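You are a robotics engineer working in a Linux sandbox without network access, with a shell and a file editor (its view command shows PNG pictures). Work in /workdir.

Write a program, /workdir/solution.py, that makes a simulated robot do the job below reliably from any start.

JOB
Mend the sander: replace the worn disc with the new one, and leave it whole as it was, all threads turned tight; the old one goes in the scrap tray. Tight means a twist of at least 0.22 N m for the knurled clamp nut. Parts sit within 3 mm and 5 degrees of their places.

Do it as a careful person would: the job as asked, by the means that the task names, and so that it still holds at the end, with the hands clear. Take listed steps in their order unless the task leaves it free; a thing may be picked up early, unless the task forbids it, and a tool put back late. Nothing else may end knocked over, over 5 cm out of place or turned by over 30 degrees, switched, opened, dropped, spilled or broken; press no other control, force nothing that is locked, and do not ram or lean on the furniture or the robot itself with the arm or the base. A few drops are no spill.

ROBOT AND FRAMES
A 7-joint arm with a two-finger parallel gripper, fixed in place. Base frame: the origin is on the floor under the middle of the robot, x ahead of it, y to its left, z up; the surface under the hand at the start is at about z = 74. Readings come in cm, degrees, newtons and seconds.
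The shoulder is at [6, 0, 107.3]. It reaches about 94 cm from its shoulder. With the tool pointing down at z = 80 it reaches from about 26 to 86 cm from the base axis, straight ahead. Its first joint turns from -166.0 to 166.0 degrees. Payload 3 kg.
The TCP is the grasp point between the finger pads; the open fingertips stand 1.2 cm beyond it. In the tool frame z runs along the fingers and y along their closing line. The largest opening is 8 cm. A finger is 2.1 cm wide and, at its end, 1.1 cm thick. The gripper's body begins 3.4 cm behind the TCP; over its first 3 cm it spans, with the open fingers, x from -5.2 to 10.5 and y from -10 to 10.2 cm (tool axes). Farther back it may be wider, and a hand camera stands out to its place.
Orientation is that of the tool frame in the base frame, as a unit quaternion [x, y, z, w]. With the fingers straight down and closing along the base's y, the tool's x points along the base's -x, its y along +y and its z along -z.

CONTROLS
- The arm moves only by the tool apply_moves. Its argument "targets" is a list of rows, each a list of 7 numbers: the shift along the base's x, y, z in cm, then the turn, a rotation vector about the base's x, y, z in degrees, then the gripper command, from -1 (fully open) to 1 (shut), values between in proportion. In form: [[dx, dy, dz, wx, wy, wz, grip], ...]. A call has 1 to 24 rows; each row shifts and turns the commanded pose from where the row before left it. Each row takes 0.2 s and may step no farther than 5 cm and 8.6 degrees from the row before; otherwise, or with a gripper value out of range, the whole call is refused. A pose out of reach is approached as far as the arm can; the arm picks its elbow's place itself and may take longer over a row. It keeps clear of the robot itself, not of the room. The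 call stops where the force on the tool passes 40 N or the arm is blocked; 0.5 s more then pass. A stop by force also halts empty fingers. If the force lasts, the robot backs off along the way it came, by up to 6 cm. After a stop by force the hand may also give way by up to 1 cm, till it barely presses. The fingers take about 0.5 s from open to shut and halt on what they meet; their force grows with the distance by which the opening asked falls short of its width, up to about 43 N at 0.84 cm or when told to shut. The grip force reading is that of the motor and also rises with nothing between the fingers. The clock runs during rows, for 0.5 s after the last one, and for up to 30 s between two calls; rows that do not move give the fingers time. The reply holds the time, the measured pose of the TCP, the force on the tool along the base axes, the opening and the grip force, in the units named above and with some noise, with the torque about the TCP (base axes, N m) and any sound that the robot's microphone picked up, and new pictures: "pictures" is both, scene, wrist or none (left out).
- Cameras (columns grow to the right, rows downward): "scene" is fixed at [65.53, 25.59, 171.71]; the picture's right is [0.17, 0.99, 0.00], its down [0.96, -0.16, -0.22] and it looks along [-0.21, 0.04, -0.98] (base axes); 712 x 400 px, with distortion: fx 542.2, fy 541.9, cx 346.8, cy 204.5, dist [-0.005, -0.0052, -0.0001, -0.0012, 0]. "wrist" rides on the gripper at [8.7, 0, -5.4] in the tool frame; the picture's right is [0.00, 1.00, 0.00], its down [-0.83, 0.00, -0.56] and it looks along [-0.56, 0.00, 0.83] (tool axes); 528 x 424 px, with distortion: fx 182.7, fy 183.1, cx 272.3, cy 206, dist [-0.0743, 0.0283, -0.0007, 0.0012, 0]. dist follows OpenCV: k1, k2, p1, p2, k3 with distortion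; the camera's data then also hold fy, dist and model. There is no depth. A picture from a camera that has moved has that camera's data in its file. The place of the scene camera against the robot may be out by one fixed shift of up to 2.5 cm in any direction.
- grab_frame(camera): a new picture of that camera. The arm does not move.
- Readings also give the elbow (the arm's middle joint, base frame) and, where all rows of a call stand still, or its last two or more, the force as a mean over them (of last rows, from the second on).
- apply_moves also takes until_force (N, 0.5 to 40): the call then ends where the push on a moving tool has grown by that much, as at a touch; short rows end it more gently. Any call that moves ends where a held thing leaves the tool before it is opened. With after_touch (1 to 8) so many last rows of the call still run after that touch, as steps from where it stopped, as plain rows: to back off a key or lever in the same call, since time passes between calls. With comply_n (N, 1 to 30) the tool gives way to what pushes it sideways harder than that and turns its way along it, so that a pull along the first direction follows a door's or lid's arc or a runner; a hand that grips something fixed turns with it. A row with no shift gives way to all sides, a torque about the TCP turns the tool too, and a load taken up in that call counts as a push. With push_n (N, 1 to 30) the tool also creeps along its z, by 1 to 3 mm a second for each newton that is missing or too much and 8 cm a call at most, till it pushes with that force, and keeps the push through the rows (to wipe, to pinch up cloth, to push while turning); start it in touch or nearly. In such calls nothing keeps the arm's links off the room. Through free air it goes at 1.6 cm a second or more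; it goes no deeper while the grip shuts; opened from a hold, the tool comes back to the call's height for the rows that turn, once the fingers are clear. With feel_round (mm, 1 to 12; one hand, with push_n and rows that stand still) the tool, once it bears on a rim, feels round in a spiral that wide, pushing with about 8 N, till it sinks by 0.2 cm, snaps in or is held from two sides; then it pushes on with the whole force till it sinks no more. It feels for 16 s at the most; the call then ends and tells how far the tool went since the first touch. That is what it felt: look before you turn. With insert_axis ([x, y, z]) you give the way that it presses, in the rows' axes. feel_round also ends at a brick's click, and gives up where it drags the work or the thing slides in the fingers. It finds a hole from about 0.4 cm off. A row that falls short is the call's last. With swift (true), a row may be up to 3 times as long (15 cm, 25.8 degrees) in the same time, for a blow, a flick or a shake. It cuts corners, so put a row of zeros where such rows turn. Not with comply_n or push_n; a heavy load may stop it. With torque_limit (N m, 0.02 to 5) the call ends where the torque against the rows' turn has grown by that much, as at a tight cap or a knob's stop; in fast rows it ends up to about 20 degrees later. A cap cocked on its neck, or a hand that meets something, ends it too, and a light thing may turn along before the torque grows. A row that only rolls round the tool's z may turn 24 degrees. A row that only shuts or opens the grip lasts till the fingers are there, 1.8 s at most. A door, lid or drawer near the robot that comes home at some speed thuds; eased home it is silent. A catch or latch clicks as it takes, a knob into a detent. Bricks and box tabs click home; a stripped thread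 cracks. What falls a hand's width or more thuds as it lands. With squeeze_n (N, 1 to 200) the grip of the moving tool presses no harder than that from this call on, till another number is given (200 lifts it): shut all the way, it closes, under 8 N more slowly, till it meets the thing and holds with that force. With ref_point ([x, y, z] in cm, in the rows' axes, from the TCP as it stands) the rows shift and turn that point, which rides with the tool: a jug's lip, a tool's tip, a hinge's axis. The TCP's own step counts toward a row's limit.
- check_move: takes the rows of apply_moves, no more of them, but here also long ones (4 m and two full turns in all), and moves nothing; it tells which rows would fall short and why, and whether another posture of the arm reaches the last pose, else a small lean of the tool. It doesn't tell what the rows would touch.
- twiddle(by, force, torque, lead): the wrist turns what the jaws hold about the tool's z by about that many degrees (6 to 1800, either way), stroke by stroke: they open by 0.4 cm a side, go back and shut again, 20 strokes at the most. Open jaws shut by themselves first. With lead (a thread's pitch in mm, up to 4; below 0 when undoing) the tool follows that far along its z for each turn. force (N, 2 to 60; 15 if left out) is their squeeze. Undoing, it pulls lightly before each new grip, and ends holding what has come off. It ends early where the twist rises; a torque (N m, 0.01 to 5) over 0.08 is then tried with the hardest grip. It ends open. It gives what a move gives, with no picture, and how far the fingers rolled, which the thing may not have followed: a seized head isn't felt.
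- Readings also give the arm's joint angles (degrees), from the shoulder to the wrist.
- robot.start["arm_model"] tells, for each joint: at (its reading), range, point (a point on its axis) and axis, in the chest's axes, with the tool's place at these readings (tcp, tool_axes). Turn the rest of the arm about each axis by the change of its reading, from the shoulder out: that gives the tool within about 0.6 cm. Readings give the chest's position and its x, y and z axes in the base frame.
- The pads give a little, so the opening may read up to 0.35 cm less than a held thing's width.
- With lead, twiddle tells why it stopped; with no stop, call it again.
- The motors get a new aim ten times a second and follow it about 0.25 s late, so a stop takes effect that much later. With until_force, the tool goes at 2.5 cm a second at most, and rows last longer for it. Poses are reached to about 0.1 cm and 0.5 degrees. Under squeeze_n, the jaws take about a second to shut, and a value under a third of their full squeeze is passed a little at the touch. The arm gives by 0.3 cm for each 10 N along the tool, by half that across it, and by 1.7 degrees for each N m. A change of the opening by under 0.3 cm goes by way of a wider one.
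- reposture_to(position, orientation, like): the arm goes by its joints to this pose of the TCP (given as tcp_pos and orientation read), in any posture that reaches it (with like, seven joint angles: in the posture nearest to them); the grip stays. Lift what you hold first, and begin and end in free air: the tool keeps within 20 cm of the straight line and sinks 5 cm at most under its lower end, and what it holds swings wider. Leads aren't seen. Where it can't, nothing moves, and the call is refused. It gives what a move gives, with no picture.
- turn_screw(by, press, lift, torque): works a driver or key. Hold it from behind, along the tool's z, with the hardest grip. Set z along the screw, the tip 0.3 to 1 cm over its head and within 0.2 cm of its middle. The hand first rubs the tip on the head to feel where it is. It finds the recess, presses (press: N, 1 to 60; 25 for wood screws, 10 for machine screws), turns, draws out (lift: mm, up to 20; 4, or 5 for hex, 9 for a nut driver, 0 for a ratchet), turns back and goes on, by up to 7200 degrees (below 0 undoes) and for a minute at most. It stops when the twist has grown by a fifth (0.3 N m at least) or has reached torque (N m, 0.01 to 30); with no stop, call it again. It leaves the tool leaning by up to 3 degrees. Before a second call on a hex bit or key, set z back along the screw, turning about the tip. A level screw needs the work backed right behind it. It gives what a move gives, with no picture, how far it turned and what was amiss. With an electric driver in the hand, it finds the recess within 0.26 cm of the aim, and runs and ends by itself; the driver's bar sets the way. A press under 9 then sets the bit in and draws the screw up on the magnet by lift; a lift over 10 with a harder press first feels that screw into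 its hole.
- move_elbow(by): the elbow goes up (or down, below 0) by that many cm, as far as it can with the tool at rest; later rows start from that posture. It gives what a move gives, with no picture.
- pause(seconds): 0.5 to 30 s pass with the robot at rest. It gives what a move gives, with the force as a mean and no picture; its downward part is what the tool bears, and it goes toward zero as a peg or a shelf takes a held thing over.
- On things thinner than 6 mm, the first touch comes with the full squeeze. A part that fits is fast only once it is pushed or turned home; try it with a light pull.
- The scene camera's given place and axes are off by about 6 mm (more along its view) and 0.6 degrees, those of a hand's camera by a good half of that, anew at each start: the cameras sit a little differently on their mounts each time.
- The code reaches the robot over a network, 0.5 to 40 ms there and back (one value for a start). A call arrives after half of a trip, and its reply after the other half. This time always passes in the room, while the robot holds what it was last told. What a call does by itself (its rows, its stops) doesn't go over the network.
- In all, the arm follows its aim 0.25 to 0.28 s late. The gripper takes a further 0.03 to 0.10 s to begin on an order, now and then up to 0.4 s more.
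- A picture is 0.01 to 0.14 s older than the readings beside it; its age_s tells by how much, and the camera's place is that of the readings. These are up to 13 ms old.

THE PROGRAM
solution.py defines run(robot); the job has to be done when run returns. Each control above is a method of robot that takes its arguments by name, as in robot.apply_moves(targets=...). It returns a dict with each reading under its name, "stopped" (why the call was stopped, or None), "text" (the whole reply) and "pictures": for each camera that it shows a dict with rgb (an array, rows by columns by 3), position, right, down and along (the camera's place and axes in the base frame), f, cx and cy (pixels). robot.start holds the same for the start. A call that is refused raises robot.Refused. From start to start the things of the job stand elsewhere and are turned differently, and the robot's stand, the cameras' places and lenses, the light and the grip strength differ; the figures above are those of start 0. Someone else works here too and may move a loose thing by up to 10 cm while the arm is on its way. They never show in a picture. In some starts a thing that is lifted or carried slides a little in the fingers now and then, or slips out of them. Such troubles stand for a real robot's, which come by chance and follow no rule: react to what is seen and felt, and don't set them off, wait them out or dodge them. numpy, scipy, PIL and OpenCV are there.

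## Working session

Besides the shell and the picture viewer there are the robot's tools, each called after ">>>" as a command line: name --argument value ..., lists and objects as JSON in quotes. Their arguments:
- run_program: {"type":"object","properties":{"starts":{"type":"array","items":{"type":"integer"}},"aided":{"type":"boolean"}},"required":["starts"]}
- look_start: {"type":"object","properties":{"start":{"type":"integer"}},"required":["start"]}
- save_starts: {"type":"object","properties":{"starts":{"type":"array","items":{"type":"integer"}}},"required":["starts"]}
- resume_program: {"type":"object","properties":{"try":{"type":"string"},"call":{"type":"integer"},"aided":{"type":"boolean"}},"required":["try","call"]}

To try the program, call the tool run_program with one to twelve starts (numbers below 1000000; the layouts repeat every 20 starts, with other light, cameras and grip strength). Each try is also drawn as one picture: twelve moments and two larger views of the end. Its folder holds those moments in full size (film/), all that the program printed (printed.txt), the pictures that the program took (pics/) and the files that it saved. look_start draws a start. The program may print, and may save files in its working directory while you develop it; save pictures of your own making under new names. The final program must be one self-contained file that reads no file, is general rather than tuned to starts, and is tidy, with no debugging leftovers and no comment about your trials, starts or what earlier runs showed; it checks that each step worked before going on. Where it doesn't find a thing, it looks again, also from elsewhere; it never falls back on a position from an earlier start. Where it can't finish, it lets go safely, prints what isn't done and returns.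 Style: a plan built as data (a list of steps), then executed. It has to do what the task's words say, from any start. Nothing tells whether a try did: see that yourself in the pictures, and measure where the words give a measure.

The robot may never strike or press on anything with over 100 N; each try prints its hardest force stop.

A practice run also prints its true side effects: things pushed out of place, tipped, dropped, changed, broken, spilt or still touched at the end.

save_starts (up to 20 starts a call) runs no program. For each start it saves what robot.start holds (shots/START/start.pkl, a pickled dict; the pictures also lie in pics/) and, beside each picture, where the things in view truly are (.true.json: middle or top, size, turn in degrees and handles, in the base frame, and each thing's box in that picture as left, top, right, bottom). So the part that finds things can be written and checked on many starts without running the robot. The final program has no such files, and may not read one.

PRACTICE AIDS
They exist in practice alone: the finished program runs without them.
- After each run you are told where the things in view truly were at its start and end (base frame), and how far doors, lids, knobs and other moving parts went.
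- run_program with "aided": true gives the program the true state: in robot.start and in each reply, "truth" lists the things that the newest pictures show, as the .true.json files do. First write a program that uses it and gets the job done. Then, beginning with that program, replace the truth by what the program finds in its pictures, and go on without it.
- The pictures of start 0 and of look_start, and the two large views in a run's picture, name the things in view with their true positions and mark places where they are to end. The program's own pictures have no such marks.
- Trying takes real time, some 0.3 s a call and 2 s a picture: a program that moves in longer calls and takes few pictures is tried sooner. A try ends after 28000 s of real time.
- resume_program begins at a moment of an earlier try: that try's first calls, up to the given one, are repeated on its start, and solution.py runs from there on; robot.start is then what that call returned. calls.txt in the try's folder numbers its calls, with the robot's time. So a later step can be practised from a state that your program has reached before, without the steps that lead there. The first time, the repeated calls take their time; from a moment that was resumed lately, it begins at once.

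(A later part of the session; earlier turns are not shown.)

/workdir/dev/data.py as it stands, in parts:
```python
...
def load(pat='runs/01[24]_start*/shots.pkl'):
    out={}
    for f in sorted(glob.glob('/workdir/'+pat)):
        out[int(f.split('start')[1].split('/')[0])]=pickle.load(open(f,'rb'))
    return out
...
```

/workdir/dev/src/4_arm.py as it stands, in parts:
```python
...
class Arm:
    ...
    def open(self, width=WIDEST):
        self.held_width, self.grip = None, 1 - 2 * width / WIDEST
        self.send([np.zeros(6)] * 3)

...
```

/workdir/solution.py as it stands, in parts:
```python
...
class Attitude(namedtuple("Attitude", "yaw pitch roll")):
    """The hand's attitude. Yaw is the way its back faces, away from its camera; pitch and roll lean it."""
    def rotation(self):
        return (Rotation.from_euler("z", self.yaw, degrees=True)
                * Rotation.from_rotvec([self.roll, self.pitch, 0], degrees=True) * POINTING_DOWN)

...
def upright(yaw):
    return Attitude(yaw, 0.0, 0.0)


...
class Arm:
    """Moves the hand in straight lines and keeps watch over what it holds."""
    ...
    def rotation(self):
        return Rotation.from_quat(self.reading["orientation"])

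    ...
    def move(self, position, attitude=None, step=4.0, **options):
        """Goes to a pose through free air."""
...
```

```bash
cd /workdir; cat > dev/lg.sh <<'E'
#!/bin/bash
# short log view
for d in "$@"; do echo "=== $d"; grep -E 'DROP|search|best_grasp|!!|take_load|^sander|Trace|Error' runs/$d/log.txt | sed -E 's/^ +//; s/ \. \. / /; s/clamp nut/nut/; s/ t [0-9]+//; s/Pose\(\[[^]]*\] /(/' | cut -c1-150; done
E
chmod +x dev/lg.sh; dev/lg.sh 017_start22 017_start23 017_start24 017_start25
```

```text
=== 017_start22
sander Fixture(centre=array([48.78, 43.16,  0.  ]), heading=np.float64(314.0)) tray Fixture(centre=array([62.28, 28.06, 74.  ]), heading=np.float64(13
take_load nut (tilt 0 az 0) #95 w 3.25 TRUE [48.7, 43.2, 88.6] tilt 0
DROP [38.42 40.72 90.79]
search [38.42 40.72 90.79] 18 #109 -> (0.79,(tilt 8 az 54)) centre [38.29 40.55 75.  ] TRUE [38.5, 40.7, 74.9] tilt 0
best_grasp nut #109 -> ([38.29 40.55 75.6 ],(16.46,-8.00,0),5.60,3.30,30.00)
take_load nut (tilt 0 az 0) #117 w 3.33 TRUE [38.5, 40.7, 74.9] tilt 0
best_grasp nut #125 -> ([48.56 63.09 75.6 ],(101.00,0.00,0),5.60,3.30,30.00)
take_load nut (tilt 0 az 0) #136 w 3.32 TRUE [48.5, 63.1, 74.9] tilt 0
DROP [43.07 45.34 90.86]
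pick_up nut #140 !! the clamp nut lies so that the hand cannot grip it
search [43.07 45.34 90.86] 18 #150 -> (0.40,(tilt 54 az -43)) centre [57.96 39.25 75.67] TRUE [-41.7, 186.0, 0.9] tilt 180
search [57.96 39.25 75.67] 18 #158 -> (0.40,(tilt 95 az -138)) centre [57.47 44.67 75.66] TRUE [-41.7, 186.0, 0.9] tilt 180
best_grasp nut #158 !! the clamp nut lies so that the hand cannot grip it
pick_up nut #159 !! the clamp nut lies so that the hand cannot grip it
search [57.47 44.67 75.66] 18 #167 -> (0.40,(tilt 55 az -42)) centre [56.57 37.6  77.05] TRUE [-41.7, 186.0, 0.9] tilt 180
search [56.57 37.6  77.05] 18 #175 -> (0.35,(tilt 56 az 36)) centre [56.86 43.08 75.67] TRUE [-41.7, 186.0, 0.9] tilt 180
best_grasp nut #175 !! the clamp nut lies so that the hand cannot grip it
pick_up nut #176 !! the clamp nut lies so that the hand cannot grip it
search [56.86 43.08 75.67] 18 #184 -> (0.39,(tilt 101 az 133)) centre [57.35 36.67 76.39] TRUE [-41.7, 186.0, 0.9] tilt 180
search [57.35 36.67 76.39] 18 #192 -> (0.38,(tilt 62 az 137)) centre [54.21 35.08 75.68] TRUE [-41.7, 186.0, 0.9] tilt 180
best_grasp nut #192 !! the clamp nut lies so that the hand cannot grip it
pick_up nut #193 !! the clamp nut lies so that the hand cannot grip it
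search [54.21 35.08 75.68] 18 #201 -> (0.38,(tilt 87 az -117)) centre [50.22 49.14 85.08] TRUE [-41.7, 186.0, 0.9] tilt 180
search [50.22 49.14 85.08] 18 #209 -> (0.37,(tilt 110 az 29)) centre [53.55 45.34 76.13] TRUE [-41.7, 186.0, 0.9] tilt 180
best_grasp nut #209 !! the clamp nut lies so that the hand cannot grip it
=== 017_start23
sander Fixture(centre=array([48.79, 28.99,  0.  ]), heading=np.float64(314.0)) tray Fixture(centre=array([62.45, 14.02, 74.  ]), heading=np.float64(13
take_load nut (tilt 0 az 0) #91 w 3.32 TRUE [48.8, 29.0, 88.5] tilt 0
DROP [54.45 35.07 90.71]
search [54.45 35.07 90.71] 18 #105 -> (0.63,(tilt 8 az -154)) centre [54.53 35.11 75.  ] TRUE [54.5, 35.0, 74.9] tilt 0
best_grasp nut #105 -> ([54.53 35.11 75.77],(220.86,-24.00,0),5.60,3.30,36.00)
take_load nut (tilt 0 az 0) #114 w 3.30 TRUE [54.4, 35.1, 74.9] tilt 0
best_grasp nut #122 -> ([64.76 45.1  75.6 ],(82.49,0.00,0),5.60,3.30,30.00)
take_load nut (tilt 0 az 0) #131 w 3.33 TRUE [65.3, 45.8, 74.9] tilt 1
DROP [49.66 41.13 90.84]
search [49.66 41.13 90.84] 18 #145 -> (0.81,(tilt 5 az -71)) centre [49.49 41.12 74.98] TRUE [49.6, 41.0, 74.9] tilt 0
best_grasp nut #145 -> ([49.49 41.12 75.69],(228.37,-16.00,0),5.60,3.30,30.00)
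take_load nut (tilt 0 az 0) #154 w 3.34 TRUE [49.6, 41.1, 74.9] tilt 0
best_grasp nut #162 -> ([64.75 45.07 75.6 ],(82.48,0.00,0),5.60,3.30,30.00)
take_load nut (tilt 0 az 0) #174 w 3.23 TRUE [65.2, 45.5, 74.9] tilt 0
DROP [41.47 35.27 90.93]
search [41.47 35.27 90.93] 18 #188 -> (0.57,(tilt 96 az 178)) centre [35.93 36.07 75.78] TRUE [35.9, 36.0, 75.7] tilt 90
best_grasp nut #188 -> ([35.6  36.08 76.18],(-5.57,-16.00,8),5.60,3.30,38.83)
take_load nut (tilt 96 az 178) #196 w 3.31 TRUE [35.9, 36.1, 75.7] tilt 90
lay_down [60.74 49.02 74.  ] -53.17 #196 !! the arm fell short of its aim
make_safe #205 !! the arm fell short of its aim
pick_up nut #209 !! the fingers did not close on it squarely
search [60.66 49.   74.9 ] 18 #219 -> (0.80,(tilt 7 az 16)) centre [60.76 48.79 74.96] TRUE [60.9, 48.8, 74.9] tilt 0
best_grasp nut #219 -> ([60.76 48.79 75.6 ],(86.69,0.00,0),5.60,3.30,30.00)
search [60.86 48.86 74.9 ] 18 #239 -> (0.80,(tilt 2 az 58)) centre [63.72 56.56 74.92] TRUE [63.9, 56.6, 74.9] tilt 0
search [63.72 56.56 74.92] 18 #247 -> (0.78,(tilt 7 az 145)) centre [63.88 56.5  74.92] TRUE [63.9, 56.6, 74.9] tilt 0
best_grasp nut #247 -> ([63.88 56.5  75.69],(89.30,-16.00,0),5.60,3.30,30.00)
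take_load nut (tilt 0 az 0) #256 w 3.32 TRUE [63.8, 56.5, 74.9] tilt 0
best_grasp nut #264 -> ([30.76 27.04 75.6 ],(92.49,0.00,0),5.60,3.30,30.00)
take_load nut (tilt 0 az 0) #276 w 3.32 TRUE [30.7, 26.6, 74.9] tilt 0
DROP [44.3  33.53 90.8 ]
search [44.3  33.53 90.8 ] 18 #290 -> (0.73,(tilt 57 az -51)) centre [37.58 42.26 75.72] TRUE [37.6, 42.2, 75.4] tilt 52
search [37.58 42.26 75.72] 18 #298 -> (0.67,(tilt 47 az -62)) centre [37.62 42.25 75.62] TRUE [37.6, 42.2, 75.4] tilt 52
best_grasp nut #298 -> ([37.73 42.04 76.19],(118.81,0.00,0),5.60,3.30,30.32)
take_load nut (tilt 47 az -62) #306 w 3.30 TRUE [37.6, 42.2, 75.4] tilt 52
search [64.76 45.08 74.9 ] 18 #322 -> (0.81,(tilt 3 az 76)) centre [64.66 44.84 74.95] TRUE [64.8, 44.9, 74.9] tilt 0
best_grasp nut #322 -> ([64.66 44.84 75.6 ],(82.38,0.00,0),5.60,3.30,30.00)
take_load nut (tilt 0 az 0) #330 w 3.26 TRUE [64.7, 44.9, 74.9] tilt 0
DROP [36.69 35.69 90.66]
search [36.69 35.69 90.66] 18 #344 -> (0.79,(tilt 3 az 151)) centre [36.65 35.65 74.96] TRUE [36.7, 35.6, 74.9] tilt 0
best_grasp nut #344 -> ([36.65 35.65 76.13],(14.28,-16.00,8),5.60,3.30,37.90)
take_load nut (tilt 0 az 0) #353 w 3.36 TRUE [36.7, 35.8, 74.9] tilt 0
best_grasp nut #361 -> ([30.65 26.91 75.6 ],(92.48,0.00,0),5.60,3.30,30.00)
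take_load nut (tilt 0 az 0) #370 w 3.34 TRUE [30.2, 26.7, 74.9] tilt 0
=== 017_start24
sander Fixture(centre=array([38.17, 39.6 ,  0.  ]), heading=np.float64(316.0)) tray Fixture(centre=array([51.85, 24.65, 74.  ]), heading=np.float64(13
take_load nut (tilt 0 az 0) #89 w 3.23 TRUE [38.2, 39.6, 88.6] tilt 0
DROP [33.1  51.15 90.59]
search [33.1  51.15 90.59] 18 #103 -> (0.81,(tilt 1 az -176)) centre [33.25 51.21 74.83] TRUE [33.2, 51.2, 74.9] tilt 0
best_grasp nut #103 -> ([33.25 51.21 75.6 ],(-33.00,0.00,0),5.60,3.30,30.00)
take_load nut (tilt 0 az 0) #111 w 3.33 TRUE [33.2, 51.2, 74.9] tilt 0
DROP [33.74 36.22 90.71]
search [33.74 36.22 90.71] 18 #125 -> (0.79,(tilt 4 az -104)) centre [28.41 31.75 74.99] TRUE [28.3, 31.6, 74.9] tilt 0
search [28.41 31.75 74.99] 18 #133 -> (0.79,(tilt 9 az 162)) centre [28.51 31.55 74.97] TRUE [28.3, 31.6, 74.9] tilt 0
best_grasp nut #133 -> ([28.51 31.55 75.6 ],(39.51,-8.00,0),5.60,3.30,30.00)
take_load nut (tilt 0 az 0) #145 w 3.34 TRUE [28.3, 31.5, 74.9] tilt 0
best_grasp nut #153 -> ([54.16 55.6  75.6 ],(94.11,0.00,0),5.60,3.30,30.00)
take_load nut (tilt 0 az 0) #164 w 3.35 TRUE [54.2, 55.4, 74.9] tilt 0
DROP [37.71 47.83 90.73]
search [37.71 47.83 90.73] 18 #178 -> (0.83,(tilt 176 az -19)) centre [52.56 51.07 74.98] TRUE [52.6, 51.1, 74.9] tilt 180
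search [52.56 51.07 74.98] 18 #186 -> (0.84,(tilt 171 az 15)) centre [52.69 51.15 74.94] TRUE [52.6, 51.1, 74.9] tilt 180
best_grasp nut #186 -> ([52.73 51.16 75.83],(172.69,-24.00,0),5.60,3.30,141.07)
take_load nut (tilt 171 az 15) #195 w 3.23 TRUE [52.6, 51.1, 74.9] tilt 180
search [54.26 55.66 74.9 ] 18 #211 -> (0.80,(tilt 5 az 89)) centre [52.31 56.72 74.87] TRUE [52.3, 56.8, 74.9] tilt 0
best_grasp nut #211 -> ([52.31 56.72 75.6 ],(95.78,0.00,0),5.60,3.30,30.00)
take_load nut (tilt 0 az 0) #219 w 3.32 TRUE [52.3, 56.8, 74.9] tilt 0
DROP [33.74 40.6  90.76]
search [33.74 40.6  90.76] 18 #233 -> (0.78,(tilt 1 az -61)) centre [20.6  54.18 74.8 ] TRUE [20.6, 54.2, 74.9] tilt 0
search [20.6  54.18 74.8 ] 18 #241 -> (0.80,(tilt 9 az 179)) centre [20.91 54.19 74.95] TRUE [20.6, 54.2, 74.9] tilt 0
best_grasp nut #241 -> ([20.91 54.19 75.6 ],(99.63,8.00,0),5.60,3.30,30.00)
take_load nut (tilt 0 az 0) #251 w 3.33 TRUE [20.7, 54.2, 74.9] tilt 0
best_grasp nut #259 -> ([54.37 55.62 75.6 ],(94.00,0.00,0),5.60,3.30,30.00)
take_load nut (tilt 0 az 0) #268 w 3.31 TRUE [54.4, 55.6, 74.9] tilt 0
DROP [25.95 36.49 90.9 ]
search [25.95 36.49 90.9 ] 18 #282 -> (0.80,(tilt 13 az -23)) centre [25.78 36.6  75.06] TRUE [26.0, 36.5, 74.9] tilt 0
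best_grasp nut #282 -> ([25.85 36.57 75.93],(6.91,0.00,8),5.60,3.30,31.29)
take_load nut (tilt 13 az -23) #290 w 3.34 TRUE [25.9, 36.6, 74.9] tilt 1
best_grasp nut #298 -> ([54.35 55.74 75.6 ],(94.07,0.00,0),5.60,3.30,30.00)
take_load nut (tilt 0 az 0) #306 w 3.32 TRUE [54.6, 55.9, 74.9] tilt 0
=== 017_start25
sander Fixture(centre=array([52.32, 39.6 ,  0.  ]), heading=np.float64(314.0)) tray Fixture(centre=array([66.02, 24.56, 74.  ]), heading=np.float64(13
take_load nut (tilt 0 az 0) #89 w 3.27 TRUE [52.4, 39.7, 88.7] tilt 0
carry_to [41.83 42.3   0.  ] (175.30,0.00,0.00) #89 !! it slipped out of the fingers
search [52.35 39.64 90.67] 18 #101 -> (0.38,(tilt 40 az -133)) centre [42.52 37.59 89.72] TRUE [52.3, 39.6, 87.9] tilt 0
search [42.52 37.59 89.72] 18 #109 -> (0.86,(tilt 6 az -14)) centre [52.25 39.57 87.98] TRUE [52.3, 39.6, 87.9] tilt 0
best_grasp nut #109 -> ([52.28 39.56 88.69],(165.62,0.00,0),5.60,3.30,30.06)
take_load nut (tilt 6 az -14) #117 w 3.31 TRUE [52.3, 39.6, 87.9] tilt 0
best_grasp nut #125 -> ([38.37 33.53 75.6 ],(41.00,0.00,0),5.60,3.30,30.00)
take_load nut (tilt 0 az 0) #133 w 3.34 TRUE [38.1, 33.5, 74.9] tilt 0
DROP [59.05 49.61 90.66]
search [59.05 49.61 90.66] 18 #147 -> (0.80,(tilt 2 az 57)) centre [58.85 49.56 75.01] TRUE [59.0, 49.6, 74.9] tilt 0
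best_grasp nut #147 -> ([58.85 49.56 75.6 ],(228.16,-8.00,0),5.60,3.30,30.00)
take_load nut (tilt 0 az 0) #157 w 3.35 TRUE [59.0, 49.6, 74.9] tilt 0
best_grasp nut #166 -> ([38.31 33.59 75.6 ],(41.11,0.00,0),5.60,3.30,30.00)
take_load nut (tilt 0 az 0) #176 w 3.32 TRUE [38.0, 33.5, 74.9] tilt 0
DROP [40.42 40.52 90.89]
search [40.42 40.52 90.89] 18 #190 -> (0.81,(tilt 5 az 82)) centre [40.32 40.5  75.02] TRUE [40.4, 40.6, 74.9] tilt 0
best_grasp nut #190 -> ([40.32 40.5  75.6 ],(-5.28,-8.00,0),5.60,3.30,30.00)
take_load nut (tilt 0 az 0) #203 w 3.23 TRUE [40.4, 40.6, 74.9] tilt 0
best_grasp nut #211 -> ([38.18 33.65 75.6 ],(41.28,0.00,0),5.60,3.30,30.00)
take_load nut (tilt 0 az 0) #222 w 3.26 TRUE [38.1, 33.7, 74.9] tilt 0
DROP [43.7  38.37 90.78]
search [43.7  38.37 90.78] 18 #236 -> (0.79,(tilt 173 az 63)) centre [35.35 30.27 74.98] TRUE [35.5, 30.2, 74.9] tilt 180
search [35.35 30.27 74.98] 18 #244 -> (0.85,(tilt 179 az 167)) centre [35.34 30.18 75.12] TRUE [35.5, 30.2, 74.9] tilt 180
best_grasp nut #244 -> ([35.33 30.18 76.02],(-9.22,-24.00,0),5.60,3.30,148.17)
take_load nut (tilt 179 az 167) #252 w 3.21 TRUE [35.5, 30.1, 74.9] tilt 180
search [34.23 35.62 74.9 ] 18 #269 -> (0.79,(tilt 7 az 73)) centre [32.81 38.25 74.96] TRUE [32.9, 38.3, 74.9] tilt 0
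best_grasp nut #269 -> ([32.81 38.25 75.6 ],(99.97,0.00,0),5.60,3.30,30.00)
take_load nut (tilt 0 az 0) #279 w 3.35 TRUE [32.8, 38.3, 74.9] tilt 0
DROP [47.96 42.43 90.71]
pick_up nut #283 !! the fingers did not close on it squarely
search [47.96 42.43 90.71] 18 #293 -> (0.59,(tilt 177 az 145)) centre [43.58 48.4  74.99] TRUE [43.7, 48.3, 74.9] tilt 180
search [43.58 48.4  74.99] 18 #301 -> (0.84,(tilt 177 az 90)) centre [43.57 48.36 75.11] TRUE [43.7, 48.3, 74.9] tilt 180
best_grasp nut #301 -> ([43.57 48.38 76.3 ],(-12.88,-24.00,8),5.60,3.30,153.08)
search [43.27 48.4  75.11] 18 #320 -> (0.82,(tilt 178 az -176)) centre [45.79 49.   75.13] TRUE [45.8, 48.7, 74.9] tilt 180
best_grasp nut #320 -> ([45.78 49.   76.03],(-34.10,-8.00,0),5.60,3.30,172.83)
take_load nut (tilt 178 az -176) #329 w 3.26 TRUE [45.9, 49.0, 74.9] tilt 180
search [34.15 35.7  74.9 ] 18 #346 -> (0.85,(tilt 177 az 88)) centre [34.62 33.05 75.07] TRUE [34.8, 33.0, 74.9] tilt 180
best_grasp nut #346 -> ([34.62 33.07 75.96],(-45.93,-24.00,0),5.60,3.30,149.07)
take_load nut (tilt 177 az 88) #358 w 3.28 TRUE [34.7, 33.0, 74.9] tilt 180
search [34.27 35.66 74.9 ] 18 #375 -> (0.80,(tilt 6 az 111)) centre [34.   38.42 74.98] TRUE [34.0, 38.5, 74.9] tilt 0
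best_grasp nut #375 -> ([34.   38.42 75.6 ],(98.91,0.00,0),5.60,3.30,30.00)
take_load nut (tilt 0 az 0) #383 w 3.33 TRUE [34.0, 38.5, 74.9] tilt 0
```

```bash
cd /workdir; cat > dev/x1.py <<'E'
def run(robot):
    a=Arm(robot); a.move(np.array([40.,36,92]),upright(10))
    def chk(poses):
        rows=[]; p,at=a.position,a.attitude
        for q,bt in poses:
            n=4
            Rs=[Attitude(*(np.array(at)+(np.array(bt)-np.array(at))*i/n)).rotation() for i in range(n+1)]
            rows+=[[*map(float,(q-p)/n),*map(float,(Rs[i+1]*Rs[i].inv()).as_rotvec(degrees=True)),-1] for i in range(n)]; p,at=q,bt
        r=robot.check_move(targets=rows); print({k:(v if k!='pictures' else None) for k,v in r.items() if k not in a.reading or k in('text','stopped')})
    chk([(np.array([60.74,49.02,92]),Attitude(-53,56,0)),(np.array([60.74,49.02,76.5]),Attitude(-53,56,0))])
    chk([(np.array([60.74,49.02,92]),Attitude(40,0,0)),(np.array([60.74,49.02,76.5]),Attitude(40,0,0))])
    chk([(np.array([70.74,59.02,92]),Attitude(40,0,0))])
E
cat dev/src/[1-5]_*.py dev/x1.py > solution.py
```

```text
(no output)
```

>>> run_program --starts '[3]' --aided true

```text
start 3: the program ran to its end; ended at 3 s after 4 calls; force stops 0; side effects: none; picture: runs/018_start3/film.png
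truly, at the start (base frame, cm): new disc middle [38.6, 40.3, 75.4], turned 37.0 degrees; knurled clamp nut middle [48.8, 29.0, 87.1], turned -45.0 degrees; worn disc middle [48.8, 29.0, 84.8], turned -45.0 degrees; scrap tray top [62.2, 14.1, 74.4], turned -45.0 degrees; scrap tray middle [62.2, 14.1, 77.0], turned -45.0 degrees
truly, at the end (base frame, cm): new disc middle [38.6, 40.3, 75.4], turned 37.0 degrees; knurled clamp nut middle [48.8, 29.0, 87.1], turned -45.0 degrees; worn disc middle [48.8, 29.0, 84.8], turned -45.0 degrees; scrap tray top [62.2, 14.1, 74.4], turned -45.0 degrees; scrap tray middle [62.2, 14.1, 77.0], turned -45.0 degrees
{'stopped': None, 'text': 'every row is in reach', 'every row is in reach': ''}
{'stopped': None, 'text': 'every row is in reach', 'every row is in reach': ''}
{'stopped': None, 'text': 'would fall short: row 4 (row 4: the arm is stretched; short by 7.2 cm and 6.0 degrees; no clear posture reaches the last pose from here)', 'would fall short': 'row 4 (row 4: the arm is stretched; short by 7.2 cm and 6.0 degrees; no clear posture reaches the last pose from here)'}
```

```bash
cd /workdir; sed -n '197,210p' runs/017_start23/calls.txt | cut -c1-260; python - <<'E'
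import pickle
R=pickle.load(open('/workdir/runs/017_start23/rec.pkl','rb'))
E
grep -n -A6 'lay_down \[60.74' runs/017_start23/log.txt | cut -c1-200 | head -20
```

```text
197 436.0 s apply_moves
198 438.1 s apply_moves
199 442.0 s apply_moves
200 443.9 s apply_moves
201 447.2 s apply_moves
202 448.5 s apply_moves
203 450.8 s apply_moves
204 453.6 s apply_moves
205 454.3 s apply_moves
206 455.6 s apply_moves
207 456.7 s apply_moves
208 457.6 s apply_moves
209 458.3 s apply_moves
210 460.3 s apply_moves
72:lay_down [60.74 49.02 74.  ] -53.17 #196 t 424 !! the arm fell short of its aim
73-  carry_to [60.74 49.02 74.  ] (-53.17,56.00,0.00) #196 t 424
74-make_safe #205 t 454 !! the arm fell short of its aim
75-pick_up clamp nut #209 t 458 !! the fingers did not close on it squarely
76-  locate clamp nut #209 t 458
77-    search . . [60.66 49.   74.9 ] 18 #219 t 473 -> (0.80,Pose([60.66 48.76 74.07] tilt 7 az 16)) centre [60.76 48.79 74.96] TRUE [60.9, 48.8, 74.9] tilt 0
78-  best_grasp clamp nut #219 t 473 -> ([60.76 48.79 75.6 ],(86.69,0.00,0),5.60,3.30,30.00)
```

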